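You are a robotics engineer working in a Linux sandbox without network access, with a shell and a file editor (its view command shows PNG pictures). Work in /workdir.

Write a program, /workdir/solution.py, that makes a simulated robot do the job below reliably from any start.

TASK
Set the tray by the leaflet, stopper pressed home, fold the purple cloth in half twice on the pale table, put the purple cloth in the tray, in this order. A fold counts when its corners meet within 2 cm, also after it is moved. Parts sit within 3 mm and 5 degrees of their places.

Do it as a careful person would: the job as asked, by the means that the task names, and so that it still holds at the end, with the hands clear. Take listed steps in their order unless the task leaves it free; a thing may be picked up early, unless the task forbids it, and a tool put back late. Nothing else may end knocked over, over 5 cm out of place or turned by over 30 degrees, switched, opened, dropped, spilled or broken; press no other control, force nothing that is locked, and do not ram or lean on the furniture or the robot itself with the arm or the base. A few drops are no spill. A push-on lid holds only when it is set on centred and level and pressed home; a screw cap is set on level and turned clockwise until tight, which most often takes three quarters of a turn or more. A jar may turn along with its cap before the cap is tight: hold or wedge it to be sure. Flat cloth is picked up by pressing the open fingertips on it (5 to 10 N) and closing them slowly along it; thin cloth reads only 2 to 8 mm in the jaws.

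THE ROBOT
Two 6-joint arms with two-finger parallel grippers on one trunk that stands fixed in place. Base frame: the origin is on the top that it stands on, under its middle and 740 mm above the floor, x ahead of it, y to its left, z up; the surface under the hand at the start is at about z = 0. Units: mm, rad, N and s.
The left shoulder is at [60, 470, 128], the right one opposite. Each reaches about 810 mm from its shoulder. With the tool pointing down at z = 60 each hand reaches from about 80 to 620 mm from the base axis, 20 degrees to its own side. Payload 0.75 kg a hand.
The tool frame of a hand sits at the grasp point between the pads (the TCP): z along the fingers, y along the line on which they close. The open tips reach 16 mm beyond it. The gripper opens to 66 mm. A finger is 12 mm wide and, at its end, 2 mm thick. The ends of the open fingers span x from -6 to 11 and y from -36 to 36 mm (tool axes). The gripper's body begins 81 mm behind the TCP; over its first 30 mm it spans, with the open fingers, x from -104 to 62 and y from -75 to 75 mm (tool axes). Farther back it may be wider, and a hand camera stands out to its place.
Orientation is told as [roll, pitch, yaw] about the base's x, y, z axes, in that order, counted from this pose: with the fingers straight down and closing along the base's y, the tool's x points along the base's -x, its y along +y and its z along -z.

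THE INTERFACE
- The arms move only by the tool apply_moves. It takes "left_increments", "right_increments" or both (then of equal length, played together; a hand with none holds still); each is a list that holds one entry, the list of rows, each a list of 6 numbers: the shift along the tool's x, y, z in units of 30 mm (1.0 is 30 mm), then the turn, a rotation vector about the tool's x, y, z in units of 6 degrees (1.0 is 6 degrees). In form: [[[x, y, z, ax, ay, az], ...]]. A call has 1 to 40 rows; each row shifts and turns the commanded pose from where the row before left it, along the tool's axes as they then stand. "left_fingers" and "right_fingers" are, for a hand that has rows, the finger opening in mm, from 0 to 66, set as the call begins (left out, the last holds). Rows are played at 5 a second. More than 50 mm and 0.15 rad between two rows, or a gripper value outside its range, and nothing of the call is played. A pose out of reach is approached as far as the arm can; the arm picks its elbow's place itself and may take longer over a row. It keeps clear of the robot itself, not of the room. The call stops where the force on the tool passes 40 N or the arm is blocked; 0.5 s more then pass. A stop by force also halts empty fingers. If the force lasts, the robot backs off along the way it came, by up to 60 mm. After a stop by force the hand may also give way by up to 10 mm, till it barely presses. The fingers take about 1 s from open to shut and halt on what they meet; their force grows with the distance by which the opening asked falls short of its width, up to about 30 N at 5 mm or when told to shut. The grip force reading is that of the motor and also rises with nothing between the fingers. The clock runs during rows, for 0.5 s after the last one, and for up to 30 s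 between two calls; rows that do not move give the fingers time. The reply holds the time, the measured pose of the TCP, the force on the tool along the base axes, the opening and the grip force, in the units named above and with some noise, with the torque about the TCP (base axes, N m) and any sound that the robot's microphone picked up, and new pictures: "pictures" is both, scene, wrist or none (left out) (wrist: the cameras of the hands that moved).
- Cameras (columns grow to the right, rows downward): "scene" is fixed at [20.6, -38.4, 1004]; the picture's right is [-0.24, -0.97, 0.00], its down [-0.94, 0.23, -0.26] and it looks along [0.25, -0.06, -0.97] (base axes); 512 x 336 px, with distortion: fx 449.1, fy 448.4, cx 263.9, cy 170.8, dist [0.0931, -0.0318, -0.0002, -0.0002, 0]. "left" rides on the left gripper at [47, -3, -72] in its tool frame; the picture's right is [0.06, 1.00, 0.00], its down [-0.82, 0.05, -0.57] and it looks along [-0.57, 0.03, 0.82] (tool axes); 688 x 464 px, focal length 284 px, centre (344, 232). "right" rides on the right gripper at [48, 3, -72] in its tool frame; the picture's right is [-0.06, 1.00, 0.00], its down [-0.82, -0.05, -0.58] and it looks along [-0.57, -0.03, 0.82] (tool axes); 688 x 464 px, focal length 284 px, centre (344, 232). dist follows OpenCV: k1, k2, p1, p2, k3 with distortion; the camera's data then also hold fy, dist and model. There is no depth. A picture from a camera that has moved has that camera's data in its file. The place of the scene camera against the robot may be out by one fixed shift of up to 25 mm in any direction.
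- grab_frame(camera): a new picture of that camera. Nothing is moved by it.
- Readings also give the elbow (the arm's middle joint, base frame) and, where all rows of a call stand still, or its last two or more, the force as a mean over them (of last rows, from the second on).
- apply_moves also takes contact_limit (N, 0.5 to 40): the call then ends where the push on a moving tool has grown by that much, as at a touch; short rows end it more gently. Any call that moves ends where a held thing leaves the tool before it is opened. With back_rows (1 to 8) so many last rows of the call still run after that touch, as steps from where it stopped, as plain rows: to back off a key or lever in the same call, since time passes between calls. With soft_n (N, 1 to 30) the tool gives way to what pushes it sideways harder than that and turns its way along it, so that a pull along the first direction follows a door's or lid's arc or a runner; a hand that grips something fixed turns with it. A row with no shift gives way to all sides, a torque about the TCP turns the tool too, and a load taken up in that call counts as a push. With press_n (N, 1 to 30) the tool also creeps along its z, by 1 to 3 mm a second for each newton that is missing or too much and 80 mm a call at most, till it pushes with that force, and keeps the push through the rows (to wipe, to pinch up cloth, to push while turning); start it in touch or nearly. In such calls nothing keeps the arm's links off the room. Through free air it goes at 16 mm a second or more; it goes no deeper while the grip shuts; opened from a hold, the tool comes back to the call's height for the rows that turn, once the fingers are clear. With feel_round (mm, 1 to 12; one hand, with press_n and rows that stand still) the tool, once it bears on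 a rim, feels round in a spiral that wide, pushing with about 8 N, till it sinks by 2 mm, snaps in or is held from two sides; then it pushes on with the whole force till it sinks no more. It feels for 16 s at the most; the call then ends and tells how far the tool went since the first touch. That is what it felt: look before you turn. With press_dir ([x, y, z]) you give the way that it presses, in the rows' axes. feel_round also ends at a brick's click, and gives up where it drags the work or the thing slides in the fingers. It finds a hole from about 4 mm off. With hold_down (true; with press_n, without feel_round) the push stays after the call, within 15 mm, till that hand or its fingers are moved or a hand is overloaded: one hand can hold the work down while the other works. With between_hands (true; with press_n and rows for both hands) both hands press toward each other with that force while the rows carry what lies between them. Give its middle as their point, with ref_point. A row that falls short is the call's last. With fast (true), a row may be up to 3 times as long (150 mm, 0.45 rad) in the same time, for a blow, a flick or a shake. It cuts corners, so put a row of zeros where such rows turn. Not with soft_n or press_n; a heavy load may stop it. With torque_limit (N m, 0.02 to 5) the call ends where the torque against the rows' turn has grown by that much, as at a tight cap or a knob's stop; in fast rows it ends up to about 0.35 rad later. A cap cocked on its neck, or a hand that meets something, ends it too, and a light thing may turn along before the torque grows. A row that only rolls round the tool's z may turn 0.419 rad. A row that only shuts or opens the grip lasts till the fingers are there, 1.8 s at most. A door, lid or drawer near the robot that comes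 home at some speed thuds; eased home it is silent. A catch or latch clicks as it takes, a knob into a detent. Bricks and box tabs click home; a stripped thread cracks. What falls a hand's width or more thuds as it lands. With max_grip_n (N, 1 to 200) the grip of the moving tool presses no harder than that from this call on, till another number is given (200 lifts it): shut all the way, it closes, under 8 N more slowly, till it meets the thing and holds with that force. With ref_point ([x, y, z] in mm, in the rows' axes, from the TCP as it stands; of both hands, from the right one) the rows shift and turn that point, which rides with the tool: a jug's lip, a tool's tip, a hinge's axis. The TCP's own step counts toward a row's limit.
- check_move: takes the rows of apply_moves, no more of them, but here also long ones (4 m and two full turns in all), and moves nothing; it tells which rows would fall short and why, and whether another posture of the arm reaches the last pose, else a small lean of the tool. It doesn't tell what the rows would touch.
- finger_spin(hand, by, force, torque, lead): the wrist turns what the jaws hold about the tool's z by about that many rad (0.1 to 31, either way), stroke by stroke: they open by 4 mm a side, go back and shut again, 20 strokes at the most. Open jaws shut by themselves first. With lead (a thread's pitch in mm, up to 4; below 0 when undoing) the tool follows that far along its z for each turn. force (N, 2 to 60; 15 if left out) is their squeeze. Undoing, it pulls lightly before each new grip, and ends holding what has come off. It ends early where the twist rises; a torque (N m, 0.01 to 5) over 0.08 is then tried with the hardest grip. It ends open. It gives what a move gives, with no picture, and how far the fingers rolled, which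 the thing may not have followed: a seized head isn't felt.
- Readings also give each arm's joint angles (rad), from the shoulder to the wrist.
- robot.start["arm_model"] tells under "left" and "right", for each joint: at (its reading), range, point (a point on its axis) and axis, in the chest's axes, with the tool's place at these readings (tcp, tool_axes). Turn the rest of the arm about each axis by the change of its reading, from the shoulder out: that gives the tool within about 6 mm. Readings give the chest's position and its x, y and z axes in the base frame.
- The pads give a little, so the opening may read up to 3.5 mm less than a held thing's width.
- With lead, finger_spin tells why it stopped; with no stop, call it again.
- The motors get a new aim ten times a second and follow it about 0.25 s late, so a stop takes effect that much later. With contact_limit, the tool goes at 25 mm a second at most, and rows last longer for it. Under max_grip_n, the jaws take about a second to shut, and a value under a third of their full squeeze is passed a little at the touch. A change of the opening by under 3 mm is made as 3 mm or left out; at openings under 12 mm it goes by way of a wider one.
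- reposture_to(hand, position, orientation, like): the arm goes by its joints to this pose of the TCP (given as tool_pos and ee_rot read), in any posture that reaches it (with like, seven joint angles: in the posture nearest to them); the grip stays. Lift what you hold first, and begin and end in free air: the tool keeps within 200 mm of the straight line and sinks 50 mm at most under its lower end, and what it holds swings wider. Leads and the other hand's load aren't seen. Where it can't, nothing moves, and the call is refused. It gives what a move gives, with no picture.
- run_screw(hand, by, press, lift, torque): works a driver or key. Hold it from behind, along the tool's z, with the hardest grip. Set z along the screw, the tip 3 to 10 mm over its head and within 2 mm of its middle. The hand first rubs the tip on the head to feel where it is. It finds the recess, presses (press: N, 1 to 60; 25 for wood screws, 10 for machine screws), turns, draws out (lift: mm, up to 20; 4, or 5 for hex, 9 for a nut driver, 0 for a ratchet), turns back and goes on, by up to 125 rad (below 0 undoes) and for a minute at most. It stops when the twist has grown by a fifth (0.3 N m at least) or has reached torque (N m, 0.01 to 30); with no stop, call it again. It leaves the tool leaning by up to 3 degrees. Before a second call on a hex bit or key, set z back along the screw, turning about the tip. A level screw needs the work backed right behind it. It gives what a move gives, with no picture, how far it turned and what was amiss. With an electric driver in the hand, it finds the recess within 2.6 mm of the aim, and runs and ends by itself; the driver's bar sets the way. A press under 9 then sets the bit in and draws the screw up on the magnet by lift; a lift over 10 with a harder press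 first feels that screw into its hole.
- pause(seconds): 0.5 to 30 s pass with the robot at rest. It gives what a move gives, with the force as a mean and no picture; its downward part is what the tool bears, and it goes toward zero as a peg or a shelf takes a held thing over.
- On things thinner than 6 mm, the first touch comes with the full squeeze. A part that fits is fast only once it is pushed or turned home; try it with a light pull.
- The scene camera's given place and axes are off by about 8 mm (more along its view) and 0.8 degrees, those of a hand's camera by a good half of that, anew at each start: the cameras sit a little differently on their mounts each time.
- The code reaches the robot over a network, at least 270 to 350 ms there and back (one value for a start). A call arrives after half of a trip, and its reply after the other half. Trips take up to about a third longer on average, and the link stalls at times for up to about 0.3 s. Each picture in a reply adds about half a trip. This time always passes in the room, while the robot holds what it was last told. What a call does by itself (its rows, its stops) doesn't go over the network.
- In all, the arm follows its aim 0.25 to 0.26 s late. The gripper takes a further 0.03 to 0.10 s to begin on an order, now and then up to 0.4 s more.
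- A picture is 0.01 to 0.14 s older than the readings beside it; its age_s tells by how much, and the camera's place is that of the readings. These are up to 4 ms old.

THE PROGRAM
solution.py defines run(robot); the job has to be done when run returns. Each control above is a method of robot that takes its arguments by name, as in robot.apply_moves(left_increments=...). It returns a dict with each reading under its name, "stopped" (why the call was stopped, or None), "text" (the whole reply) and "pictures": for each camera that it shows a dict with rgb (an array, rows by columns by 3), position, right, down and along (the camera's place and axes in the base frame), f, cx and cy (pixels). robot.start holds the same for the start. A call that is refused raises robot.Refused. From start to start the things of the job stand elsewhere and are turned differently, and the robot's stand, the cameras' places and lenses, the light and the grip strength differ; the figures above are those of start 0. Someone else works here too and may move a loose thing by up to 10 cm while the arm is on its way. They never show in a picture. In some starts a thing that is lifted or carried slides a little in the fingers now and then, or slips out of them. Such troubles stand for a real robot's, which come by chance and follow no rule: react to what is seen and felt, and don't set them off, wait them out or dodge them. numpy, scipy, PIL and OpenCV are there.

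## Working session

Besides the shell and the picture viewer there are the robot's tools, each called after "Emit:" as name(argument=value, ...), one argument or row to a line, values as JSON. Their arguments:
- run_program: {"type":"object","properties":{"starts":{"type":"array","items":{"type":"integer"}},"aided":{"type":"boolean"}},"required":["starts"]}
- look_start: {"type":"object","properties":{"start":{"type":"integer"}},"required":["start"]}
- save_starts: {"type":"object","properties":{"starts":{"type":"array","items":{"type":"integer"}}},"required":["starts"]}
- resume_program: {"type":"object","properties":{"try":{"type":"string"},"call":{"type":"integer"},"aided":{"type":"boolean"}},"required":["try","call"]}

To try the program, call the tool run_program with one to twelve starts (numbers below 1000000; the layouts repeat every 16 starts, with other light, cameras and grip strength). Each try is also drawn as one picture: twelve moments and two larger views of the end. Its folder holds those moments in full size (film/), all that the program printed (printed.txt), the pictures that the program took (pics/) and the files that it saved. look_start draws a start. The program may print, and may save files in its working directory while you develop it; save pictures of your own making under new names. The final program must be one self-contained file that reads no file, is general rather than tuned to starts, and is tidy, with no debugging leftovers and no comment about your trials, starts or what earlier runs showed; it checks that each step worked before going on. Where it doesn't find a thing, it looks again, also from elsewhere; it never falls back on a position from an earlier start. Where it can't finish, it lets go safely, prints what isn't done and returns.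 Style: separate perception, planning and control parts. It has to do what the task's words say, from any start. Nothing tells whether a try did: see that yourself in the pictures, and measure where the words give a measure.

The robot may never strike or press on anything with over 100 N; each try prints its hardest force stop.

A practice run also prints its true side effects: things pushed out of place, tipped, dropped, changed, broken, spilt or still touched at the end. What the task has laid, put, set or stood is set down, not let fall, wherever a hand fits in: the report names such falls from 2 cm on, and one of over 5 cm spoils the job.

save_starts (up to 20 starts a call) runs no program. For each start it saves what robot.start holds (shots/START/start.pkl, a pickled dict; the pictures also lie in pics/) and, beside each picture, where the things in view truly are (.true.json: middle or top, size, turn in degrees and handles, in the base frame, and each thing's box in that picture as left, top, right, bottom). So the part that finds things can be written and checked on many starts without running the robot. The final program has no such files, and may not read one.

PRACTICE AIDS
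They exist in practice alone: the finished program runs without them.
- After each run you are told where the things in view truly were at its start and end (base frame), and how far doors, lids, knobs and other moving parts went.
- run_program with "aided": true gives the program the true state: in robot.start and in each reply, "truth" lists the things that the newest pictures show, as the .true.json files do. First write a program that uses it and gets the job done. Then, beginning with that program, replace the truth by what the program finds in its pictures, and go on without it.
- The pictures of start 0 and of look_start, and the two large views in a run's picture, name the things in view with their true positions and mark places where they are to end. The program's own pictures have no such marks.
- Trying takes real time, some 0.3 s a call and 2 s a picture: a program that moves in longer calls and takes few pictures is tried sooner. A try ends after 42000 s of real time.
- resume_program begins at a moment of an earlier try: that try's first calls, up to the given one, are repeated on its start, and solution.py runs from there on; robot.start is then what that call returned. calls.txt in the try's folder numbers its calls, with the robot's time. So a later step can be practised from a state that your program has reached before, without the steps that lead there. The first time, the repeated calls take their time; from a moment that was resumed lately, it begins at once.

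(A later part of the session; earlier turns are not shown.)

```bash
cd /workdir && cat src/60_control.py src/65_crew.py src/85_dev.py src/86_common.py src/90_main.py; cat build.sh
```

```text
# =============================================================================
# Control: the two arms
# =============================================================================

class Arm:
    """One arm: its calibration, its latest readings and the pose it is commanded to."""

    def __init__(self, name, start):
        self.name = name
        self.chain = Chain(start["arm_model"][name], np.array(start["chest position"]))
        self.offsets = np.zeros(6)
        self.read(start)
        picture = start["pictures"][name]
        axes = Rotation.from_matrix(np.c_[picture["right"], picture["down"], picture["along"]])
        self.nominal_mount = self.pose.inverse() @ Pose(np.array(picture["position"], float),
                                                        axes.as_matrix())
        self.mount = self.nominal_mount
        self.drag = np.zeros(6)
        self.command = self.command_for(self.q, self.drag)
        self.goal = self.pose

    def read(self, reply):
        axes = Rotation.from_euler("xyz", reply[self.name + "_ee_rot"]).as_matrix() @ TOOL_DOWN
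        q = self.chain.inverse(Pose(np.array(reply[self.name + "_tool_pos"], float), axes))
        told = np.array(reply[self.name + "_joint angles"])[Chain.JOINTS]
        self.q = q if q is not None and np.abs(q - told).max() < 0.02 else told
        self.opening = reply[self.name + "_opening"]
        self.grip = reply[self.name + "_finger_force"]
        self.force = np.array(reply.get(self.name + "_mean force",
                                        reply[self.name + "_wrist_force"]))

    @property
    def pose(self):
        return self.chain.forward(self.q + self.offsets)

    @property
    def tips(self):
        return self.pose.apply(TIPS)

    def joints_for(self, pose):
        q = self.chain.inverse(pose)
        return None if q is None else q - self.offsets

    def margin(self, pose):
        """How far a pose is from the arm's limits and from swinging the elbow back, in rad."""
        q = self.joints_for(pose)
        if q is None:
            return -1.0
        elbow = self.chain.links(q)[2][2] - self.chain.shoulder
        outside = elbow[1] * np.sign(self.chain.shoulder[1])
        return min(self.chain.margin(q), (70 - outside) / 300, (elbow[0] + 170) / 300)

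    def bearing(self, point):
        """The heading from the shoulder to a point."""
        return heading(np.asarray(point)[:2] - self.chain.shoulder[:2])

    def lag(self, q):
        """How far the joints trail their command: by the arm's weight, and by friction."""
        _, axes, points = self.chain.links(q)
        outward = np.cross(axes[1], UP)
        upper, fore = (points[2] - points[1]) @ outward, (points[4] - points[2]) @ outward
        load = (2.2 * upper + 1.3 * fore) / 1000
        return (np.array([0, -22 * load, -0.02 * fore, 0, 0, 0]) / 1000,
                np.array([2.3, 8.7 + 11 * abs(load), 7.5, 2.5, 3.3, 3.5]) / 1000)

    def command_for(self, q, drag):
        sag, friction = self.lag(q)
        return q + sag + drag * friction

    def commands_for(self, poses):
        """Joint commands along a path, each leading by the friction that it has to overcome."""
        commands, drag, last = [], self.drag.copy(), self.q.copy()
        for pose in poses:
            q = self.joints_for(pose)
            if q is None or self.chain.margin(q) < 0.0 or self.margin(pose) < -0.05:
                raise Setback(f"the {self.name} hand cannot reach {np.round(pose.p)}")
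            moves = np.abs(q - last) > 0.0007
            drag[moves], last[moves] = np.sign(q - last)[moves], q[moves]
            commands.append(self.command_for(q, drag))
        return commands

    def rows_for(self, commands):
        rows, last = [], self.chain.forward(self.command)
        for command in commands:
            pose = self.chain.forward(command)
            step = last.inverse() @ pose
            rows.append([*map(float, step.p / 30), *map(float, turn_vector(step.R) / np.radians(6))])
            last = pose
        return rows

    def rebase(self, before, played):
        """After a free move, works out from the readings where in its dead band each joint is."""
        if played:
            change = played[-1] - played[max(len(played) - 3, 0)] if len(played) > 2 else 0 * before
            moved = self.q - before
            sliding = (np.abs(moved) > 0.0015) & (change * moved >= 0)
            sag, friction = self.lag(self.q)
            lag = (played[-1] - self.q - sag) / friction
            self.drag = np.where(sliding, np.sign(moved), np.clip(lag, -1, 1))
        else:
            self.drag = np.zeros(6)
        self.command = self.command_for(self.q, self.drag)

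    def view(self, picture):
        centre = np.array([picture["cx"], picture["cy"]]) - 0.5
        return View(self.name, picture["rgb"], picture["f"], centre, self.pose @ self.mount,
                    self.pose, self.q, self.opening)

    def corrected(self, view):
        """An earlier view with its poses by the present calibration."""
        tool = self.chain.forward(view.q + self.offsets)
        return replace(view, tool=tool, camera=tool @ self.mount)


class Rig:
    """Moves the arms along paths of true tool poses and takes their pictures."""

    MAX_ROWS = 40

    def __init__(self, robot):
        self.robot = robot
        self.arms = {hand: Arm(hand, robot.start) for hand in HANDS}
        self.reply = robot.start
        self.sounds = []

    def _sample(self, paths, step):
        """Cuts the hands' paths into rows that are played together."""
        poses = {hand: [] for hand in paths}
        last = {hand: self.arms[hand].pose for hand in paths}
        for k in range(max(map(len, paths.values()))):
            goals = {hand: path[min(k, len(path) - 1)] for hand, path in paths.items()}
            count = int(np.ceil(max(
                max(dist(last[hand].p, goal.p) / step,
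                    between(self.arms[hand], last[hand], goal, 1)[1] / 0.125, 0.1)
                for hand, goal in goals.items())))
            for hand, goal in goals.items():
                poses[hand] += [between(self.arms[hand], last[hand], goal, (i + 1) / count)[0]
                                for i in range(count)]
            last = goals
        return poses

    def _within_row_limits(self, commands):
        """Splits the rows that the allowance for friction has made too long."""
        result = {hand: [self.arms[hand].command] for hand in commands}
        for row in zip(*commands.values()):
            parts = 1
            for hand, command in zip(commands, row):
                chain = self.arms[hand].chain
                step = chain.forward(result[hand][-1]).inverse() @ chain.forward(command)
                size = max(np.linalg.norm(step.p) / 48, np.linalg.norm(turn_vector(step.R)) / 0.145)
                parts = max(parts, int(np.ceil(size)))
            for hand, command in zip(commands, row):
                result[hand] += list(np.linspace(result[hand][-1], command, parts + 1)[1:])
        return {hand: list_[1:] for hand, list_ in result.items()}

    def _send(self, rows, fingers=None, **options):
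        for hand in rows:
            options[hand + "_increments"] = [rows[hand]]
            if fingers and hand in fingers:
                options[hand + "_fingers"] = float(fingers[hand])
        self.reply = self.robot.apply_moves(**options)
        for arm in self.arms.values():
            arm.read(self.reply)
        self.sounds += [line for line in self.reply["text"].splitlines() if "heard" in line]
        return self.reply["stopped"] or ("out of reach" if "out of reach" in self.reply["text"]
                                         else None)

    def move(self, paths, step=35.0, rest=1, touching=False, fingers=None, **options):
        """Plays a path (a pose or a list of poses) per hand.

        A move that is meant to touch returns why it stopped, if it did; any other must not stop.
        """
        paths = {hand: path if isinstance(path, list) else [path] for hand, path in paths.items()}
        commands = {hand: self.arms[hand].commands_for(poses)
                    for hand, poses in self._sample(paths, step).items()}
        commands = {hand: list_ + list_[-1:] * rest
                    for hand, list_ in self._within_row_limits(commands).items()}
        for first in range(0, len(next(iter(commands.values()))), self.MAX_ROWS):
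            part = {hand: list_[first:first + self.MAX_ROWS] for hand, list_ in commands.items()}
            before = {hand: self.arms[hand].q for hand in part}
            stop = self._send({hand: self.arms[hand].rows_for(part[hand]) for hand in part},
                              fingers, **options)
            for hand in part:
                arm = self.arms[hand]
                arm.goal, arm.command = paths[hand][-1], part[hand][-1]
                if stop or not touching:
                    arm.rebase(before[hand], None if stop else part[hand][:len(part[hand]) - rest])
            if stop and not touching:
                raise Setback(f"a move was cut short: {stop}")
            if stop:
                return stop
        return None

    def settle(self, goals, tolerance=0.8, tries=4):
        """Nudges the hands until they are where they should be."""
        for _ in range(tries):
            off = {hand: goal for hand, goal in goals.items()
                   if dist(self.arms[hand].pose.p, goal.p) > tolerance}
            if not off:
                return
            self.move(off)

    def fingers(self, openings, rows=3, **options):
        return self._send({hand: [[0.0] * 6] * rows for hand in openings}, openings, **options)

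    def press(self, hand, force, rows=15):
        """Pushes along the fingers with a force, for a few seconds."""
        self._send({hand: [[0.0] * 6] * rows}, press_n=force)
        self.arms[hand].rebase(None, None)

    def picture(self, hand):
        """The view that came with the last reply."""
        return self.arms[hand].view(self.reply["pictures"][hand])

    def look(self, hand):
        return self.arms[hand].view(self.robot.grab_frame(camera=hand)["pictures"][hand])


# =============================================================================
# Control: looking round and travelling
# =============================================================================

# Survey poses of the left hand: x, y, z, yaw, lean and its heading. The right hand mirrors them.
SURVEY = [(340, 170, 190, -0.3, 0.45, -0.4), (240, 150, 250, -0.7, 0.25, -0.7),
          (170, 190, 240, 0.1, 0.0, 0.0), (300, 265, 240, -0.3, 0.3, -0.2),
          (290, 350, 230, -1.5, 0.0, 0.0), (400, 330, 190, -1.0, 0.3, -1.4),
          (340, 290, 240, 0.5, 0.15, -2.2), (330, 370, 220, 1.4, 0.0, 0.0),
          (320, 170, 160, 0.4, 0.45, -0.1)]
SECOND_SURVEY = [(330, 160, 175, -0.9, 0.4, -0.2), (280, 180, 200, 0.5, 0.35, -0.2),
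                 (210, 150, 220, -1.3, 0.15, -1.0), (290, 230, 220, -0.9, 0.3, -0.6),
                 (380, 340, 200, -0.2, 0.1, -0.8), (360, 240, 180, -0.6, 0.4, -0.5)]


class Crew:
    """Both arms together with what they know of the room."""

    def __init__(self, robot):
        self.rig = Rig(robot)
        self.arms = self.rig.arms
        self.room = None

    def look_round(self, poses):
        views = []
        for x, y, z, yaw, lean, toward in poses:
            self.rig.move({hand: Pose(np.array([x, side * y - 30.0, z]),
                                      hand_axes(side * yaw, lean, side * toward))
                           for hand, side in SIDE.items()},
                          fingers=dict.fromkeys(HANDS, FULL_OPEN), pictures="wrist")
            views += [self.rig.picture(hand) for hand in HANDS]
            [keep(v, "survey") for v in views[-2:]]  #D
        return views

    def calibrate(self):
        """Finds the true poses of hands and cameras, and the leaflet. Returns the views taken."""
        views = []
        for poses in (SURVEY, SECOND_SURVEY):
            views += self.look_round(poses)
            fit = Calibration(views, {hand: arm.chain for hand, arm in self.arms.items()},
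                              {hand: arm.nominal_mount for hand, arm in self.arms.items()})
            good = fit.solve()
            leaflet = None if fit.points is None else Leaflet.through(fit.points)
            say("cal", good, leaflet, len(fit.points), fit.doubt[:, 3:5].max(0) * 1000)  #D
            if good and leaflet:
                break
        if not leaflet:
            raise Unfinished("the leaflet cannot be seen")
        for hand, arm in self.arms.items():
            arm.offsets, arm.mount = fit.result(hand)
        save_cal(self.rig, "cal.pkl")  #D
        self.room = Room(leaflet)
        return [self.arms[view.hand].corrected(view) for view in views]

    def map_room(self, views):
        """Notes the tray, the board and the two heaps of cloth."""
        room = self.room
        room.tray, rings = find_tray(views)
        room.parts.update(rings)
        room.board = find_board(views)
        room.shirt = Heap(views, [shirt_pixels(view) for view in views], (40, 640, 180, 760), 125, 9)
        self.map_cloth(views)

    def map_cloth(self, views):
        self.room.cloth = Heap(views, [cloth_pixels(view)[0] for view in views], TABLE_AREA, 80, 2)

    def survey(self, thorough=False):
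        """Looks at the whole table again."""
        self.park(*HANDS)
        views = self.look_round(SURVEY + SECOND_SURVEY * thorough)
        self.map_room(views)
        return views

    def travel(self, hand, goal, held=None, opening=None, but=(), **options):
        """Takes a hand to a pose by a clear route."""
        arm = self.arms[hand]
        points = hand_points(max(arm.opening, opening or 0))
        if held:
            points, but = np.concatenate([points, held.surface()]), [held.shape, *but]
        self.rig.move({hand: route(self.room, arm, goal, points, but)}, step=35 if held else 45,
                      fingers=None if opening is None else {hand: opening}, **options)

    def park(self, *hands):
        """Takes hands out of the way, each to its own side."""
        for hand in hands:
            goal = Pose(np.array([310.0, SIDE[hand] * 430, 215]), hand_axes(-0.3 * SIDE[hand]))
            if dist(self.arms[hand].pose.p, goal.p) > 20:
                self.travel(hand, goal)

    def look(self, hand, pose, **options):
        self.travel(hand, pose, pictures="wrist", rest=2, **options)
        keep(self.rig.picture(hand), "look")  #D
        return self.rig.picture(hand)

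    def inspect(self, hand, pose, **options):
        """Pictures of the spot at a pose's finger tips: from both sides, then from behind it."""
        arm, points = self.arms[hand], hand_points(FULL_OPEN)
        stands = [Pose(pose.apply((-20, aside, -75)), pose.R) for aside in (45, -45)]
        stands = [stand for stand in stands if arm.margin(stand) > 0.05
                  and self.room.clearance(stand.apply(points)).min() > 8]
        return [self.look(hand, stand, **options) for stand in stands + [backed_off(pose, 60)]]

    def press_down(self, hand, pose, lag, deepest=9.0):
        """Lowers a hand to a pose and on until it trails by `lag`. Returns its height over the pose."""
        arm, depth = self.arms[hand], lag + 0.5
        while True:
            stop = self.rig.move({hand: pose.shifted(-depth * UP)}, step=4, touching=True)
            height = arm.pose.p[2] - pose.p[2]
            if stop or height + depth > lag or depth >= deepest:
                return height
            depth = min(lag + 1.5 - height, deepest)

    def put_everything_down(self):
        """Lowers whatever the hands hold until it bears, lets go and draws back."""
        holding = [hand for hand, arm in self.arms.items() if arm.grip > 8 and arm.opening > 0.8]
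        for hand in holding:
            arm = self.arms[hand]
            while arm.tips[2] > 6:
                goal = raised(arm, arm.pose.shifted(-min(arm.tips[2] - 3, 12) * UP), 0)
                if arm.margin(goal) < 0.02 or self.rig.move({hand: goal}, step=6, touching=True):
                    break
                if arm.pose.p[2] - goal.p[2] > 4:
                    break
            self.rig.fingers({hand: min(arm.opening + 25, FULL_OPEN)})
        for hand, arm in self.arms.items():
            if arm.tips[2] < 100:
                self.rig.move({hand: raised(arm, backed_off(arm.pose, 25), 110)}, step=15)


import pickle, os, time, sys
DEV = dict(attempts=2, n=0, views=[], log=[])
def keep(view, tag=""):
    DEV["n"] += 1
    name = f"d{DEV['n']:03d}_{tag}_{view.hand}"
    cv2.imwrite(name + ".png", view.rgb[:, :, ::-1])
    d = {k: getattr(view, k) for k in ("hand", "f", "centre", "q", "opening")}; d["camera"] = (view.camera.p, view.camera.R); d["tool"] = (view.tool.p, view.tool.R)
    d["name"] = name; d["truth"] = DEV.get("truth"); d["clock"] = DEV.get("clock")
    DEV["views"].append(d)
    pickle.dump(DEV["views"], open("views.pkl", "wb"))
    return view
class Spy:
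    def __init__(s, robot): s.r = robot; s.start = robot.start; s.Refused = robot.Refused; s.note(robot.start); s.n = 0
    def note(s, r):
        if r.get("truth"): DEV["truth"] = {**(DEV.get("truth") or {}), **{t["name"]: t for t in r["truth"]}}
        if "clock" in r: DEV["clock"] = r["clock"]
    def __getattr__(s, k):
        f = getattr(s.r, k)
        def g(*a, **kw):
            r = f(*a, **kw); s.note(r); DEV["log"].append((k, kw, {a_: b for a_, b in r.items() if a_ not in ("pictures", "text")})); s.n += 1; DEV["calls"] = s.n
            if r.get("stopped") or "out of reach" in r["text"]: say("  [stop]", r.get("stopped"), [l for l in r["text"].split("\n") if "out of reach" in l])
            for l in r["text"].split("\n"):
                if "sound" in l or "heard" in l: say("  [snd]", l)
            return r
        return g
np.set_printoptions(precision=1, suppress=True, linewidth=200)
def fmt(x):
    if isinstance(x, (tuple, list)): return "(" + " ".join(map(fmt, x)) + ")"
    if isinstance(x, (float, np.floating)): return f"{x:.3g}"
    if isinstance(x, np.ndarray): return "[" + " ".join(f"{v:.1f}" if abs(v) < 30 else f"{v:.0f}" for v in x.ravel()) + "]"
    return str(x)
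def say(*a):
    open("log.txt", "a").write(f"{DEV.get('calls')} t={DEV.get('clock') or 0:.0f} " + " ".join(map(fmt, a)) + "\n")
    if DEV.get("echo"): print(" ".join(map(fmt, a)))


def dump(): pickle.dump(DEV["log"], open("log.pkl", "wb"))
def save_cal(rig, name): pickle.dump({h: (a.offsets, a.mount.p, a.mount.R, a.nominal_mount.p, a.nominal_mount.R) for h, a in rig.arms.items()}, open(name, "wb"))
def load_cal(rig, name):
    for h, (o, p, R, p0, R0) in pickle.load(open(name, "rb")).items(): rig.arms[h].offsets, rig.arms[h].mount = o, Pose(p, R)
def scene(rig, tag=""):
    DEV["n"] += 1
    cv2.imwrite(f"d{DEV['n']:03d}_{tag}_scene.png", rig.robot.grab_frame(camera="scene")["pictures"]["scene"]["rgb"][:, :, ::-1])
def corners(): return np.array(DEV["truth"]["purple cloth"]["own_corners"])
def spread():
    t = (DEV.get("truth") or {}).get("purple cloth")
    if not t: return ""
    c = corners(); d = sorted(dist(c[i], c[j]) for i in range(4) for j in range(i))
    return "TRUE pairs %.0f %.0f max %.0f" % (d[0], d[1], d[-1])
def cl():
    t = (DEV.get("truth") or {}).get("purple cloth")
    return t and "cloth " + " ".join("(%d %d %d)" % tuple(c) for c in t['own_corners']) + f" open {t['lies_open']} top {t['top_z']:.0f}"


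def resumed(robot, cal):
    real = robot.start
    robot.start = pickle.load(open("/workdir/shots/0/start.pkl", "rb"))
    rig = Rig(robot); load_cal(rig, f"/workdir/runs/{cal}/cal.pkl")
    rig.reply = real if "left_tool_pos" in real else robot.pause(seconds=0.5)
    for a in rig.arms.values(): a.read(rig.reply); a.rebase(None, None); a.goal = a.pose
    return rig
NAMES = {"flask": "teal flask", "stopper": "cork stopper", "bowl": "dipping bowl"}
def show(p):
    if p is None: return "None"
    t = (DEV.get("truth") or {}).get(NAMES.get(p.shape.name))
    return f"{p.shape.name} {fmt(p.centre)} tilt {np.degrees(p.tilt):.0f} sup {p.support:.2f}" + (f" | err {fmt(p.centre - t['centre'])} {t['tilt']}" if t else "")
def room_state(crew):
    r = crew.room
    return dict(leaflet=(r.leaflet.foot, r.leaflet.slant), tray=(r.tray.size, r.tray.centre, r.tray.yaw), board=(r.board.size, r.board.centre, r.board.yaw), shirt=r.shirt.tree.data, parts={s.name: (p.centre, p.axis, p.support) for s, p in r.parts.items()})
def resumed_crew(robot, run):
    crew = Crew.__new__(Crew); crew.rig = resumed(robot, run); crew.arms = crew.rig.arms; d = pickle.load(open(f"/workdir/runs/{run}/room.pkl", "rb"))
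    shirt = Heap.__new__(Heap); shirt.tree = cKDTree(d["shirt"])
    crew.room = Room(Leaflet(*d["leaflet"]), Slab(*d["tray"]), Slab(*d["board"]), shirt, None, {s: Part(s, *d["parts"][s.name]) for s in [*SEATS, *RINGS]})
    return crew
def show_top(top, tag="top", marks=(), box=(40, 560, -420, 330)):
    im = top.rgb[:, :, ::-1].copy()
    for p in (top.outline - top.CORNER).astype(int): im[p[0], p[1]] = (0, 255, 255)
    x0, x1, y0, y1 = box; y0 = max(y0, -520)
    im = np.ascontiguousarray(im[x0:x1, int(y0 - top.CORNER[1]):int(y1 - top.CORNER[1])][::-1, ::-1])
    px = lambda c: (int(y1 - 1 - c[1]), int(x1 - 1 - c[0]))
    if DEV.get("truth") and "purple cloth" in DEV["truth"]:
        for k, c in enumerate(corners()):
            cv2.circle(im, px(c), 2, (0, 255, 0), -1); cv2.putText(im, f"{k}", px(c + [3, -3, 0]), 0, .45, (0, 255, 0), 1)
    for m in marks: cv2.drawMarker(im, px(m), (0, 0, 255), cv2.MARKER_TILTED_CROSS, 8)
    for x in range(100, 600, 100): cv2.putText(im, str(x), (0, x1 - x + 4), 0, .35, (0, 255, 255), 1)
    for y in range(-400, 400, 100): cv2.putText(im, str(y), (y1 - y - 12, 10), 0, .35, (0, 255, 255), 1)
    DEV["n"] += 1; cv2.imwrite(f"d{DEV['n']:03d}_{tag}.png", im)

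# =============================================================================
# The job
# =============================================================================

def do_job(crew, left_to_do):
    views = crew.calibrate()
    crew.map_room(views)
    tray, cloth = TrayWork(crew, views), ClothWork(crew)

    def check_tray():
        if not tray.confirm():
            tray.look_again()
            tray.set_tray(cloth.move_off)
            crew.room.cloth = None

    tray.set_tray(cloth.move_off)
    check_tray()
    left_to_do.pop(0)
    say("TRAY SET", cloth.centre); pickle.dump(room_state(crew), open("room.pkl", "wb"))  #D
    cloth.do(check_tray)
    check_tray()
    left_to_do.pop(0)


def run(robot):
    robot = Spy(robot)  #D
    crew = Crew(robot)
    left_to_do = ["setting the tray", "folding the cloth and putting it in the tray"]
    try:
        do_job(crew, left_to_do)
    except (Unfinished, robot.Refused) as problem:
        print(f"Not done: {' and '.join(left_to_do)} ({problem}).")
    try:
        crew.put_everything_down()
        if crew.room and crew.room.shirt:
            crew.park(*HANDS)
    except (Unfinished, robot.Refused) as problem:
        print(f"The hands could not be parked ({problem}).")
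    say("END", left_to_do, spread(), cl())  #D
#!/bin/sh
# usage: build.sh dev/main.py  (dev build)
cd /workdir; cat src/[0-8]*.py "$1" dev/wrap.py > solution.py; python3 -m py_compile solution.py
```

```bash
cd /workdir && cat dev/sumr.py dev/ta.py; grep -n -E "pinch|SPREAD|line|pair|hung|sheet|laid|SETBACK|overview" runs/041_start24/log.txt | cut -c1-260 | head -60
```

```text
import sys,glob,re
# usage: sumr.py run [pattern] [full]  -> compact log of cloth steps
run=sys.argv[1]; pat=sys.argv[2] if len(sys.argv)>2 else r'TRAY SET|SPREAD|SETBACK|sheet|scooped|END|stop\]'
for d in sorted(glob.glob(f'/workdir/runs/{run}*'),key=lambda d:int(d.split('start')[-1])):
    print('==',d.split('/')[-1],open(d+'/printed.txt').read().strip()[:200].replace('Not done: folding the cloth and putting it in the tray','ND'))
    for l in open(d+'/log.txt'):
        if re.search(pat,l): print(' ',(l if len(sys.argv)>3 else re.sub(r' cloth \(.*','',l)).strip()[:190])
import sys,glob,cv2,numpy as np,re
# usage: ta.py run starts cols scale [regex]: all T pictures in order
run,starts,cols,sc=sys.argv[1],sys.argv[2].split(','),int(sys.argv[3]),float(sys.argv[4]); pat=sys.argv[5] if len(sys.argv)>5 else '_T'
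ims=[]
for s in starts:
    for f in sorted(glob.glob(f'runs/{run}_start{s}/d*.png')):
        if not re.search(pat,f.split('/')[-1]): continue
        im=cv2.imread(f)
        if im.shape[:2]==(520,750): im=im[30:490,50:650]
        im=cv2.resize(im,(int(600*sc),int(460*sc)),interpolation=cv2.INTER_AREA); cv2.putText(im,f"{s} {f.split('/')[-1][1:-4]}",(2,im.shape[0]-5),0,.45,(0,255,0),1); ims.append(im)
ims+=[0*ims[0]]*(-len(ims)%cols)
cv2.imwrite('v/a.png',np.vstack([np.hstack(ims[i:i+cols]) for i in range(0,len(ims),cols)]))
61:158 t=370 SPREAD 0 left [374 69] True 16 cloth (431 1 3) (444 -118 1) (374 3 26) (368 70 3) open 0.24 top 63
62:165 t=392 pinch (left) 40 (([0.4 -1.3 3.3] 9.5)) 3.5 (1.6) (1.6)
66:168 t=409 line left 362 True cloth (235 149 1) (250 -40 1) (223 170 1) (245 315 69) open 0.42 top 69
69:172 t=431 line left 376 True cloth (248 139 2) (231 -53 2) (258 148 1) (244 316 67) open 0.47 top 67
71:182 t=456 pinch (right) 40 (([1.7 1.8 2.4] 9.7)) 8.1 (2.2) (1.6)
73:183 t=460 hung cloth (267 -38 83) (287 -158 226) (264 0 47) (280 170 279) open 0.24 top 281
75:187 t=475 pair 251 cloth (236 -31 1) (364 -167 2) (191 16 1) (409 169 46) open 0.51 top 46
77:193 t=491 pinch (right) 40 (([-0.4 0.2 1.9] 11)) 8.2 (2.2) (2.2)
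80:194 t=497 hung cloth (242 109 38) (310 -167 80) (245 -135 314) (255 130 324) open 0.15 top 324
82:201 t=517 overview cloth (406 153 5) (408 -141 3) (121 -141 6) (120 144 11) open 0.97 top 11
83:201 t=517 sheet 0 [268 4.4] [1.0 4.5] 1.29 0.923 [0.8 6.1 4.3 2.7] [2.3 2.1 3.0 3.6] TRUE pairs 285 286 max 409
85:213 t=548 pinch (left right) 44 (([0.4 -1.2 3.5] 8.5) ([0.5 2.1 1.9] 13.3)) 8.2 (3.4 0) (2.5 0)
86:219 t=559 pinch (right) 48 (([0.2 0.4 1.6] 12)) 4.4 (9) (8.7)
88:220 t=564 hung cloth (422 -105 18) (398 -119 28) (115 -108 69) (132 -86 21) open 0.11 top 182
90:222 t=571 laid cloth (434 -25 1) (415 -7 3) (123 10 6) (138 -36 1) open 0.51 top 23
91:228 t=585 overview cloth (436 -37 1) (417 -20 4) (128 -6 7) (143 -50 1) open 0.54 top 16
92:228 t=585 sheet 1 [284 35] [11.0 14.5] 2.72 0.672 [14.2 4.6 9.9 1.6] [13.8 9.3 2.6 2.8] TRUE pairs 26 47 max 310
100:228 t=585 SPREAD 1 right [148 -48] True 12 cloth (436 -37 1) (417 -20 4) (128 -6 7) (143 -50 1) open 0.54 top 16
101:235 t=607 pinch (right) 40 (([0.6 0.6 1.8] 15.1)) 8.2 (3.7) (1.6)
105:238 t=624 line right 300 True cloth (242 -141 2) (292 -109 1) (223 -297 16) (248 -316 21) open 0.34 top 53
106:250 t=651 pinch (left) 40 (([0.3 -2.8 3.7] 2.2)) 8 (4) (4)
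110:253 t=669 line left 298 False cloth (258 228 9) (268 262 9) (237 45 9) (270 26 1) open 0.33 top 69
111:264 t=694 pinch (right) 40 (([0.2 0.9 2.3] 12.9)) 8.2 (2.8) (2.5)
115:267 t=712 line right 300 True cloth (268 -162 8) (313 -87 1) (227 -294 46) (238 -321 50) open 0.35 top 60
116:276 t=734 pinch (left) 40 (([1.3 -0.9 3.2] 14.3)) 8 (4.7) (2.5)
120:279 t=751 line left 310 False cloth (233 194 13) (289 263 16) (229 58 9) (256 13 1) open 0.39 top 69
121:289 t=775 pinch (right) 40 (([0.3 1.5 2.1] 12.3)) 8.1 (2.2) (2.2)
125:292 t=792 line right 363 True cloth (264 -119 12) (223 38 1) (194 -182 1) (243 -316 67) open 0.39 top 67
128:296 t=814 line right 374 True cloth (260 -146 11) (215 49 1) (235 -164 1) (238 -317 69) open 0.45 top 69
130:307 t=840 pinch (left) 40 (([0.1 -1.7 3.2] 6.3)) 8 (2.2) (2.2)
134:310 t=857 line left 395 False cloth (273 144 13) (245 319 46) (265 116 5) (209 -74 3) open 0.56 top 54
135:321 t=884 pinch (right) 40 (([1.1 1.1 2.1] 12.5)) 8.2 (2.5) (2.2)
137:321 t=884 SETBACK no two corners of the cloth can be found
138:323 t=890 END (folding the cloth and putting it in the tray) TRUE pairs 7 171 max 336 cloth (350 -361 27) (358 -187 1) (349 -357 21) (283 -432 218) open 0.39 top 218
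```

```bash
cd /workdir && cat src/10_geometry.py src/40_planning.py | head -440
```

```text
import itertools
from dataclasses import dataclass, field, replace
from functools import cached_property

import cv2
import numpy as np
from scipy import ndimage
from scipy.spatial import cKDTree
from scipy.spatial.transform import Rotation

HANDS = ("left", "right")
UP = np.array([0.0, 0.0, 1.0])
TOOL_DOWN = np.diag([-1.0, 1.0, -1.0])


class Unfinished(Exception):
    """A step could not be done, even after looking and trying again."""


class Setback(Unfinished):
    """One attempt has failed; another may succeed."""


# =============================================================================
# Geometry and kinematics
# =============================================================================

def unit(v):
    v = np.asarray(v, float)
    return v / np.maximum(np.linalg.norm(v, axis=-1, keepdims=True), 1e-9)


def dist(a, b):
    return float(np.linalg.norm(np.subtract(a, b)))


def at(xy, z):
    return np.array([xy[0], xy[1], z], float)


def heading(v):
    return float(np.arctan2(v[1], v[0]))


def along(angle):
    return np.stack([np.cos(angle), np.sin(angle)], -1)


def angle_between(a, b):
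    return float(np.arccos(np.clip(unit(a) @ unit(b), -1, 1)))


def lattice(*axes):
    return np.stack(np.meshgrid(*axes, indexing="ij"), -1).reshape(-1, len(axes))


def at_level(points, z):
    return np.concatenate([points, np.full(np.shape(points)[:-1] + (1,), z)], -1)


def wrap(angle, period=2 * np.pi):
    return (angle + period / 2) % period - period / 2


def turn(vector):
    return cv2.Rodrigues(np.asarray(vector, float))[0]


def turn_vector(matrix):
    return Rotation.from_matrix(matrix).as_rotvec()


def swing(a, b):
    """The smallest turn that takes direction a to direction b."""
    axis = np.cross(a, b)
    if np.linalg.norm(axis) < 1e-6:
        axis = np.cross(a, [0.6, 0.8, 0.0])
    return turn(unit(axis) * angle_between(a, b))


def skew(v):
    half = np.zeros(v.shape[:-1] + (3, 3))
    half[..., 0, 1], half[..., 0, 2], half[..., 1, 2] = -v[..., 2], v[..., 1], -v[..., 0]
    return half - np.swapaxes(half, -1, -2)


def hand_axes(yaw, lean=0.0, toward=None):
    """Tool axes with the fingers down, their tips swung by `lean` toward a heading."""
    toward = yaw if toward is None else toward
    return turn(lean * at(along(toward - np.pi / 2), 0)) @ turn(yaw * UP) @ TOOL_DOWN


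@dataclass
class Pose:
    p: np.ndarray
    R: np.ndarray

    def __matmul__(self, other):
        return Pose(self.p + self.R @ other.p, self.R @ other.R)

    def inverse(self):
        return Pose(-self.R.T @ self.p, self.R.T)

    def apply(self, points):
        return np.asarray(points, float) @ self.R.T + self.p

    def shifted(self, offset):
        return Pose(self.p + offset, self.R)

    @property
    def yaw(self):
        return heading(self.R[:, 1]) - np.pi / 2


class Chain:
    """Kinematics of one arm, built from the robot's own description of it."""

    JOINTS = [0, 1, 3, 4, 5, 6]

    def __init__(self, model, chest):
        readings = np.array(model["at"])[self.JOINTS]
        axes = unit(np.array(model["axis"])[self.JOINTS])
        points = np.array(model["point"])[self.JOINTS] + chest
        frame, self.axes, self.points = Pose(np.zeros(3), np.eye(3)), [], []
        for reading, axis, point in zip(readings, axes, points):
            self.axes.append(np.round(frame.R @ axis))
            self.points.append(frame.apply(point))
            frame = frame @ self._hinge(axis, point, -reading)
        self.tcp = frame.apply(np.array(model["tcp"]) + chest)
        self.signs = np.sum(self.axes, axis=1)
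        self.limits = np.array(model["range"])[self.JOINTS]
        self.shoulder = self.points[1]

    @staticmethod
    def _hinge(axis, point, angle):
        rotation = turn(axis * angle)
        return Pose(point - rotation @ point, rotation)

    def links(self, q):
        """The tool's pose, and the axis and a point of each joint."""
        frame, axes, points = Pose(np.zeros(3), np.eye(3)), [], []
        for angle, axis, point in zip(q, self.axes, self.points):
            axes.append(frame.R @ axis)
            points.append(frame.apply(point))
            frame = frame @ self._hinge(axis, point, angle)
        return Pose(frame.apply(self.tcp), frame.R), np.array(axes), np.array(points)

    def forward(self, q):
        return self.links(q)[0]

    def inverse(self, pose):
        """Joint angles with the elbow up, or None if the arm is too short."""
        shoulder, elbow, wrist = self.points[1], self.points[2], self.points[4]
        goal = pose.p - pose.R[:, 2] * (self.tcp[2] - wrist[2]) - shoulder
        upper, fore = elbow - shoulder, wrist - elbow
        a, b = np.linalg.norm(upper), np.linalg.norm(fore)
        cosine = (goal @ goal - a * a - b * b) / (2 * a * b)
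        if abs(cosine) > 1:
            return None
        bend, kink = np.arccos(cosine), np.arctan2(upper[0], upper[2])
        bearing = heading(goal)
        pitch = (np.arctan2(np.hypot(*goal[:2]), goal[2]) - kink
                 - np.arctan2(b * np.sin(bend), a + b * cosine))
        rest = (turn(bearing * UP) @ turn([0, pitch + bend + kink, 0])).T @ pose.R
        return self.signs * [bearing, pitch, bend + kink, np.arctan2(rest[1, 2], rest[0, 2]),
                             np.arccos(np.clip(rest[2, 2], -1, 1)),
                             np.arctan2(rest[2, 1], -rest[2, 0])]

    def margin(self, q):
        """How far a posture is from joint limits and singularities, in rad."""
        if q is None:
            return -1.0
        return min((q - self.limits[:, 0]).min(), (self.limits[:, 1] - q).min(),
                   q[2] - 0.36, q[4] - 0.2)


# =============================================================================
# Planning: free space, routes, grasps and placements
# =============================================================================

SIDE = {"left": 1, "right": -1}
OTHER = {"left": "right", "right": "left"}


def box_points(xs, ys, zs, step=25.0):
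    return lattice(*[np.linspace(a, b, int(np.ceil((b - a) / step)) + 1) for a, b in (xs, ys, zs)])


HAND_BODY = np.concatenate([box_points((-30, 30), (-75, 75), (-108, -81), 30),
                            box_points((-104, -30), (-23, 23), (-160, -100), 30),
                            box_points((35, 64), (-22, 22), (-110, -68), 30),
                            box_points((-35, 35), (-35, 35), (-230, -120), 70)])
FINGER = np.array([(x, y, z) for z, xs, thick in ((16, (-3, 9), 2), (6, (-4, 12), 8),
                                                  (-6, (-7, 15), 14), (-19, (-13, 16), 21),
                                                  (-32, (-19, 18), 29), (-55, (-30, 30), 29))
                   for x in xs for y in (0, thick)], float)


def finger_points(opening):
    finger = FINGER + (0, opening / 2, 0)
    return np.concatenate([finger, finger * (1, -1, 1)])


def hand_points(opening):
    return np.concatenate([finger_points(opening), HAND_BODY])


def tips_at(point, axes):
    """The tool pose that puts the finger tips at a point."""
    return Pose(np.asarray(point, float) - axes @ TIPS, axes)


def backed_off(pose, by):
    return pose.shifted(-by * pose.R[:, 2])


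@dataclass
class Room:
    """What is known to be on the table."""
    leaflet: Leaflet
    tray: Slab = None
    board: Slab = None
    shirt: Heap = None
    cloth: Heap = None
    parts: dict = field(default_factory=dict)

    def clearance(self, points, but=(), board=True):
        """The distance of points from everything that a hand must not push, except the table."""
        pole = np.hypot(points[..., 0], points[..., 1]) - np.where(points[..., 2] < 110, 48, 28)
        things = [self.leaflet, self.tray, board and self.board, self.shirt]
        things += [part for shape, part in self.parts.items() if shape not in but]
        return np.min([pole] + [thing.distance(points) for thing in things if thing], axis=0)

    @property
    def compartment(self):
        """The tray's large compartment, which is for the cloth."""
        return Slab((198, 198, TRAY_FLOOR), self.tray.point(-45, 0), self.tray.yaw)

    def may_hold(self, points):
        """Whether a part can be at these points."""
        return ((self.leaflet.distance(points) > 5) & (np.hypot(*points.T[:2]) > 58)
                & (self.shirt.distance(points) > -1))

    def level(self, xy):
        """The height of the surface that a part at xy rests on."""
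        return max(BOARD_TOP * (self.board.aside(xy) < 0), TRAY_FLOOR * (self.tray.aside(xy) < 0))

    def free_spots(self, xs, ys, but=(), cloth=True):
        """Places on the table with their distance from the nearest thing."""
        spots = lattice(np.arange(*xs, 20.0), np.arange(*ys, 20.0))
        room = self.clearance(at_level(spots, 8), but)
        if cloth and self.cloth:
            room = np.minimum(room, self.cloth.distance(at_level(spots, 8)))
        return spots, room


def pose_merit(room, arm, pose, opening, but, approach=60):
    """Rates a hand's pose and the straight way into it: 0 is ideal, None is not possible."""
    margin = min(arm.margin(pose), arm.margin(backed_off(pose, approach)))
    if margin < 0.09:
        return None
    fingers, body = pose.apply(finger_points(opening)), pose.apply(HAND_BODY)
    gap = min(room.clearance(fingers, but).min() + 4, fingers[:, 2].min() + 6,
              room.clearance(body, but).min() - 4, body[:, 2].min() - 4)
    if gap < 7:
        return None
    lean, twist = angle_between(pose.R[:, 2], -UP), abs(wrap(pose.yaw - arm.bearing(pose.p)))
    return min(gap - 22, 0) / 15 + 3 * min(margin - 0.25, 0) - lean - lean ** 2 / 2 - 0.08 * twist


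@dataclass
class Grasp:
    pose: Pose
    width: float
    merit: float
    in_cloth: bool

    @property
    def opening(self):
        return min(self.width + 20, FULL_OPEN)


# Where each part may be held: height on its axis, reach of the tips beyond that, and a penalty.
HOLDS = {FLASK: [(33, 8, 0.0), (66, 5, 1.0)], STOPPER: [(16.5, 3.5, 0.0)],
         BOWL: [(37, 10, 0.0), (34, 2, 1.0)]}


def grasps(room, arm, part):
    """The ways in which an arm can take a part across its axis, the best first."""
    if abs(part.axis[2]) > 0.7:
        closings = unit(np.cross(at_level(along(np.radians(np.arange(0, 360, 15))), 0), part.axis))
        leans, upright = (0, -0.2, 0.2, -0.4, 0.4, 0.6), part.axis * np.sign(part.axis[2])
    else:
        closings = unit(np.cross(UP, part.axis)) * [[1], [-1]]
        leans, upright = np.arange(-0.9, 0.91, 0.15), UP
    found = []
    for (height, depth, penalty), y, lean in itertools.product(HOLDS[part.shape], closings, leans):
        z = turn(lean * y) @ -upright
        pose = tips_at(part.point(height) + depth * z, np.c_[np.cross(y, z), y, z])
        grasp = Grasp(pose, 2 * float(part.shape.radius_at(height)), 0.0, False)
        merit = pose_merit(room, arm, pose, grasp.opening, [part.shape])
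        if merit is not None:
            gap = room.cloth.distance(pose.apply(finger_points(grasp.opening))).min()
            nearness = ramp(gap, 15, 0) * (1 + max(65 - pose.p[2], 0) / 12)
            grasp.merit, grasp.in_cloth = merit - penalty - nearness, gap < 4
            found.append(grasp)
    return sorted(found, key=lambda grasp: -grasp.merit)


def holding_pose(held, target, axes):
    """The tool pose nearest to `axes` that brings a held part (in tool axes) to a target."""
    axes = swing(axes @ held.axis, target.axis) @ axes
    return Pose(target.foot - axes @ held.foot, axes)


def placement(room, arm, held, target, opening):
    """The best tool pose for setting a held part down at a target, and its merit."""
    best, best_merit, but = None, -np.inf, [held.shape, SEATS[held.shape]]
    first = holding_pose(held, target, TOOL_DOWN).R
    for spin in np.radians(np.arange(0, 360, 15)):
        pose = holding_pose(held, target, turn(spin * target.axis) @ first)
        merit = pose_merit(room, arm, pose, opening, but) if abs(pose.R[2, 1]) < 0.3 else None
        if merit is not None and merit > best_merit and arm.margin(pose.shifted(90 * UP)) > 0.06:
            best, best_merit = pose, merit
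    return best, best_merit


def relay_spots(room, arms, shape):
    """A few free places on the table that both arms reach, the best first."""
    spots, gaps = room.free_spots((130, 460), (-140, 101), [shape])
    far = np.max([np.linalg.norm(spots - arm.chain.shoulder[:2], axis=1) for arm in arms.values()], 0)
    chosen = []
    for k in np.argsort(0.7 * np.maximum(far - 520, 0) - np.minimum(gaps, 105)):
        if gaps[k] > shape.radius + 15 and all(dist(spots[k], other) > 55 for other in chosen):
            chosen.append(spots[k])
    return chosen[:3]


@dataclass
class Move:
    hand: str
    grasp: Grasp
    target: Part
    merit: float


def best_move(room, arms, part, targets, hands=HANDS, steepest=np.pi):
    """The best way to take a part and set it down at one of the targets, or None."""
    choices = [(hand, grasp) for hand in hands for grasp in grasps(room, arms[hand], part)
               if angle_between(grasp.pose.R[:, 2], -part.axis) < steepest]
    choices.sort(key=lambda choice: -choice[1].merit)
    best = None
    for (hand, grasp), target in itertools.product(choices[:110], targets):
        if best and grasp.merit < best.merit + 0.3:
            break
        pose, merit = placement(room, arms[hand], part.moved(grasp.pose.inverse()), target,
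                                grasp.opening)
        if pose and (not best or grasp.merit + merit > best.merit + 0.15):
            best = Move(hand, grasp, target, grasp.merit + merit)
    return best


def plan_move(room, arms, part, home):
    """The next move that brings a part nearer to its home, or None.

    Only the right arm reaches the tray. A part that it cannot take from above is first stood up
    between the arms; failing that, it is laid there in a way that lets it be stood up.
    """
    spots = relay_spots(room, arms, part.shape)
    standing = [Part.resting(part.shape, spot, 0) for spot in spots]
    direct = best_move(room, arms, part, [home], ["right"], 0.45)
    relay = best_move(room, arms, part, standing)
    if direct and (not relay or direct.grasp.merit > relay.grasp.merit - 1.0):
        return direct
    if relay:
        return relay
    lying = [Part.resting(part.shape, spot, 0, at(along(angle), 0))
             for spot in spots[:2] for angle in np.radians([-130, -90, -50, 50, 90, 130])]
    sequels = [best_move(room, arms, target, standing[:1]) for target in lying]
    order = sorted((-sequel.merit, k) for k, sequel in enumerate(sequels) if sequel)
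    return next(filter(None, (best_move(room, arms, part, [lying[k]]) for _, k in order)), None)


def between(arm, a, b, share):
    """A pose on the straight line from a to b, and the angle between the two.

    The hand turns the way round that its wrist allows.
    """
    roll = 0.0
    qa, qb = arm.joints_for(a), arm.joints_for(b)
    if qa is not None and qb is not None:
        roll = (qb - qa)[5] * arm.chain.signs[5] - (qb - qa)[0] * arm.chain.signs[0]
    tilt = turn_vector(b.R @ turn(-roll * UP) @ a.R.T)
    pose = Pose(a.p + share * (b.p - a.p), turn(share * tilt) @ a.R @ turn(share * roll * UP))
    return pose, abs(roll) + np.linalg.norm(tilt)


def raised(arm, pose, level):
    """The pose lifted to a level, and drawn toward the shoulder if the arm is too short for that."""
    inward = -at(along(arm.bearing(pose.p)), 0)
    lifted = [pose.shifted(max(level - pose.p[2], 0) * UP + pull * inward) for pull in range(0, 120, 15)]
    return next((pose for pose in lifted if arm.margin(pose) > 0.05), pose)


def sweep(arm, a, b):
    """Poses from a to b that lie on a straight line in the joint angles."""
    qa, qb = arm.joints_for(a) + arm.offsets, arm.joints_for(b) + arm.offsets
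    count = int(max(dist(a.p, b.p) / 32, np.abs(qb - qa).sum() / 0.2, between(arm, a, b, 1)[1] / 0.11))
    return [arm.chain.forward(q) for q in np.linspace(qa, qb, count + 2)[1:]]


def route(room, arm, goal, points, but=()):
    """A path up, across and down to a goal: the lowest that keeps points of the tool clear."""
    if arm.margin(goal) < 0.02:
        raise Setback(f"the {arm.name} hand cannot reach {np.round(goal.p)}")
    start, best, best_gap = arm.pose, None, -np.inf
    for level in (0, 60, 90, 120, 150, 180, 210):
        above = raised(arm, start, level)
        across = [above] + sweep(arm, above, raised(arm, goal, level))
        swept = np.array([pose.apply(points) for pose in across])
        soft = room.cloth.distance(swept) if room.cloth else swept[..., 2] - 45
        gap = min(room.clearance(swept, but).min(), swept[..., 2].min(), soft.min())
        if gap > best_gap + 1:
            best, best_gap = across, gap
        if gap > 15:
            break
    return best[dist(best[0].p, start.p) < 1:] + [goal] * (dist(best[-1].p, goal.p) > 1)
```

```bash
cd /workdir && for s in 27 28; do echo == $s; grep -E "pinch|SPREAD|line|pair|hung|sheet|SETBACK|overview" runs/041_start$s/log.txt | cut -c1-170 | head -40; done; python3 dev/ta.py 041 27,28 4 0.75 Tover
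```

```text
== 27
150 t=347 SPREAD 0 left [329 195] True 17 cloth (363 110 1) (337 -11 1) (326 122 30) (320 204 3) open 0.24 top 57
157 t=373 pinch (left) 40 (([0.8 -1.0 2.1] 17.1)) 8 (2.3) (2)
160 t=390 line left 370 True cloth (265 164 1) (211 -33 1) (241 163 1) (236 328 21) open 0.44 top 63
169 t=413 pinch (right) 40 (([0.1 1.5 2.8] 6.6)) 7.8 (2.3) (2.3)
170 t=417 hung cloth (264 -21 91) (253 -168 239) (247 26 56) (272 188 239) open 0.23 top 284
174 t=432 pair 255 cloth (240 -11 1) (366 -182 1) (178 41 3) (399 190 2) open 0.57 top 41
181 t=444 pinch (right) 40 (([-0.2 1.8 2.8] 9)) 3.6 (2) (2)
182 t=449 hung cloth (242 148 63) (247 -127 68) (251 -133 320) (250 139 281) open 0.13 top 323
189 t=468 overview cloth (407 168 8) (412 -124 1) (125 -127 9) (136 151 3) open 0.93 top 13
189 t=468 sheet 0 [274 15.9] [0.5 -0.5] 1.15 0.725 [2.7 20.6 2.7 3.6] [7.6 21.6 2.7 3.1] TRUE pairs 272 278 max 408
189 t=468 SPREAD 1 right [414 -127] True 12 cloth (407 168 8) (412 -124 1) (125 -127 9) (136 151 3) open 0.93 top 13
198 t=487 pinch (right) 40 (([0.2 1.1 2.6] 9.7)) 3.6 (1.7) (1.7)
201 t=504 line right 379 True cloth (247 -136 3) (234 -306 31) (268 -76 1) (226 71 5) open 0.49 top 64
207 t=523 pinch (left) 40 (([0.8 -0.8 2.0] 12.3)) 8 (2.3) (2.3)
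208 t=527 hung cloth (274 47 87) (275 -160 240) (271 -2 46) (250 202 241) open 0.21 top 277
212 t=541 pair 254 cloth (232 47 1) (405 -161 2) (181 -12 7) (373 211 4) open 0.54 top 39
218 t=557 pinch (left) 40 (([0.1 -0.8 1.9] 12.8)) 8 (2.3) (2.3)
219 t=563 hung cloth (227 -100 71) (261 -105 276) (249 150 333) (286 136 50) open 0.12 top 333
226 t=582 overview cloth (406 -80 1) (162 -121 1) (114 144 10) (405 152 9) open 0.86 top 20
226 t=582 sheet 0 [273 17.5] [-5.5 -28.0] 1.15 0.73 [5.4 6.4 8.6 2.4] [2.8 4.8 13.3 2.2] TRUE pairs 232 247 max 368
228 t=591 END (folding the cloth and putting it in the tray) TRUE pairs 232 247 max 368 cloth (406 -80 1) (162 -121 1) (114 144 10) (405 152 9) open 0.86 top 20
== 28
167 t=366 SPREAD 0 left [345 40] True 18 cloth (392 -30 1) (415 -149 1) (367 -34 39) (349 47 1) open 0.24 top 62
176 t=390 pinch (left) 40 (([1.0 -0.3 8.8] 1.7)) 3.9 (0) (0)
184 t=407 pinch (left) 44 (([3.1 -5.2 8.6] 2.9)) 7.9 (1.9) (0)
194 t=424 pinch (left) 50 (([1.0 -2.4 2.0] 11.2)) 4.5 (1.6) (1.6)
197 t=440 line left 367 True cloth (244 66 1) (236 -107 1) (220 106 1) (240 262 67) open 0.41 top 67
205 t=462 pinch (right) 40 (([-1.0 -2.1 1.7] 7)) 8.1 (2.2) (2.2)
206 t=466 hung cloth (276 -91 89) (262 -245 241) (272 -55 52) (284 118 281) open 0.22 top 282
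210 t=480 pair 241 cloth (250 -86 1) (377 -240 1) (208 -43 1) (417 118 44) open 0.52 top 44
218 t=499 pinch (right) 40 (([0.1 -0.2 1.6] 11.3)) 8.1 (2.7) (2.4)
219 t=505 hung cloth (222 65 39) (271 -206 46) (263 -195 325) (257 75 320) open 0.14 top 326
226 t=524 overview cloth (344 101 1) (360 -190 1) (124 -184 1) (127 96 1) open 0.86 top 14
226 t=524 sheet 0 [237 -49] [-3.5 1.5] 0.143 0.579 [9.4 31 26.2 1.4] [2.9 34 9.3 5.4] TRUE pairs 217 236 max 369
226 t=524 SPREAD 1 right [376 -195] True 13 cloth (344 101 1) (360 -190 1) (124 -184 1) (127 96 1) open 0.86 top 14
234 t=547 pinch (right) 40 (([0.3 0.4 1.8] 11.6)) 8.1 (3) (1.6)
237 t=565 line right 340 True cloth (276 -154 5) (253 -389 20) (206 -156 1) (286 -42 3) open 0.37 top 63
248 t=590 pinch (left) 40 (([-2.2 -2.7 2.4] 11.2)) 8.1 (2.4) (2.4)
251 t=606 line left 377 True cloth (260 93 4) (267 -116 2) (229 86 5) (243 256 72) open 0.56 top 72
261 t=626 pinch (right) 40 (([0.8 2.4 1.9] 9.5)) 4.1 (9.7) (9.5)
262 t=630 hung cloth (274 -103 100) (287 -244 229) (285 -73 67) (279 106 284) open 0.2 top 284
266 t=644 pair 246 cloth (261 -95 1) (397 -234 1) (201 -48 1) (407 110 46) open 0.53 top 46
274 t=662 pinch (right) 40 (([0.4 0.6 1.8] 9.8)) 8 (2.4) (2.4)
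275 t=668 hung cloth (263 53 51) (305 -213 83) (265 -203 302) (256 69 314) open 0.14 top 323
282 t=688 overview cloth (361 80 1) (422 -201 4) (148 -211 1) (133 60 1) open 0.88 top 16
282 t=688 sheet 0 [272 -67] [-13.5 -5.0] 0.859 0.673 [21.8 12.8 4.5 1.7] [2.5 8.5 2.8 19.7] TRUE pairs 229 271 max 389
284 t=697 END (folding the cloth and putting it in the tray) TRUE pairs 229 271 max 389 cloth (361 80 1) (422 -201 4) (148 -211 1) (133 60 1) open 0.88 top 16
```

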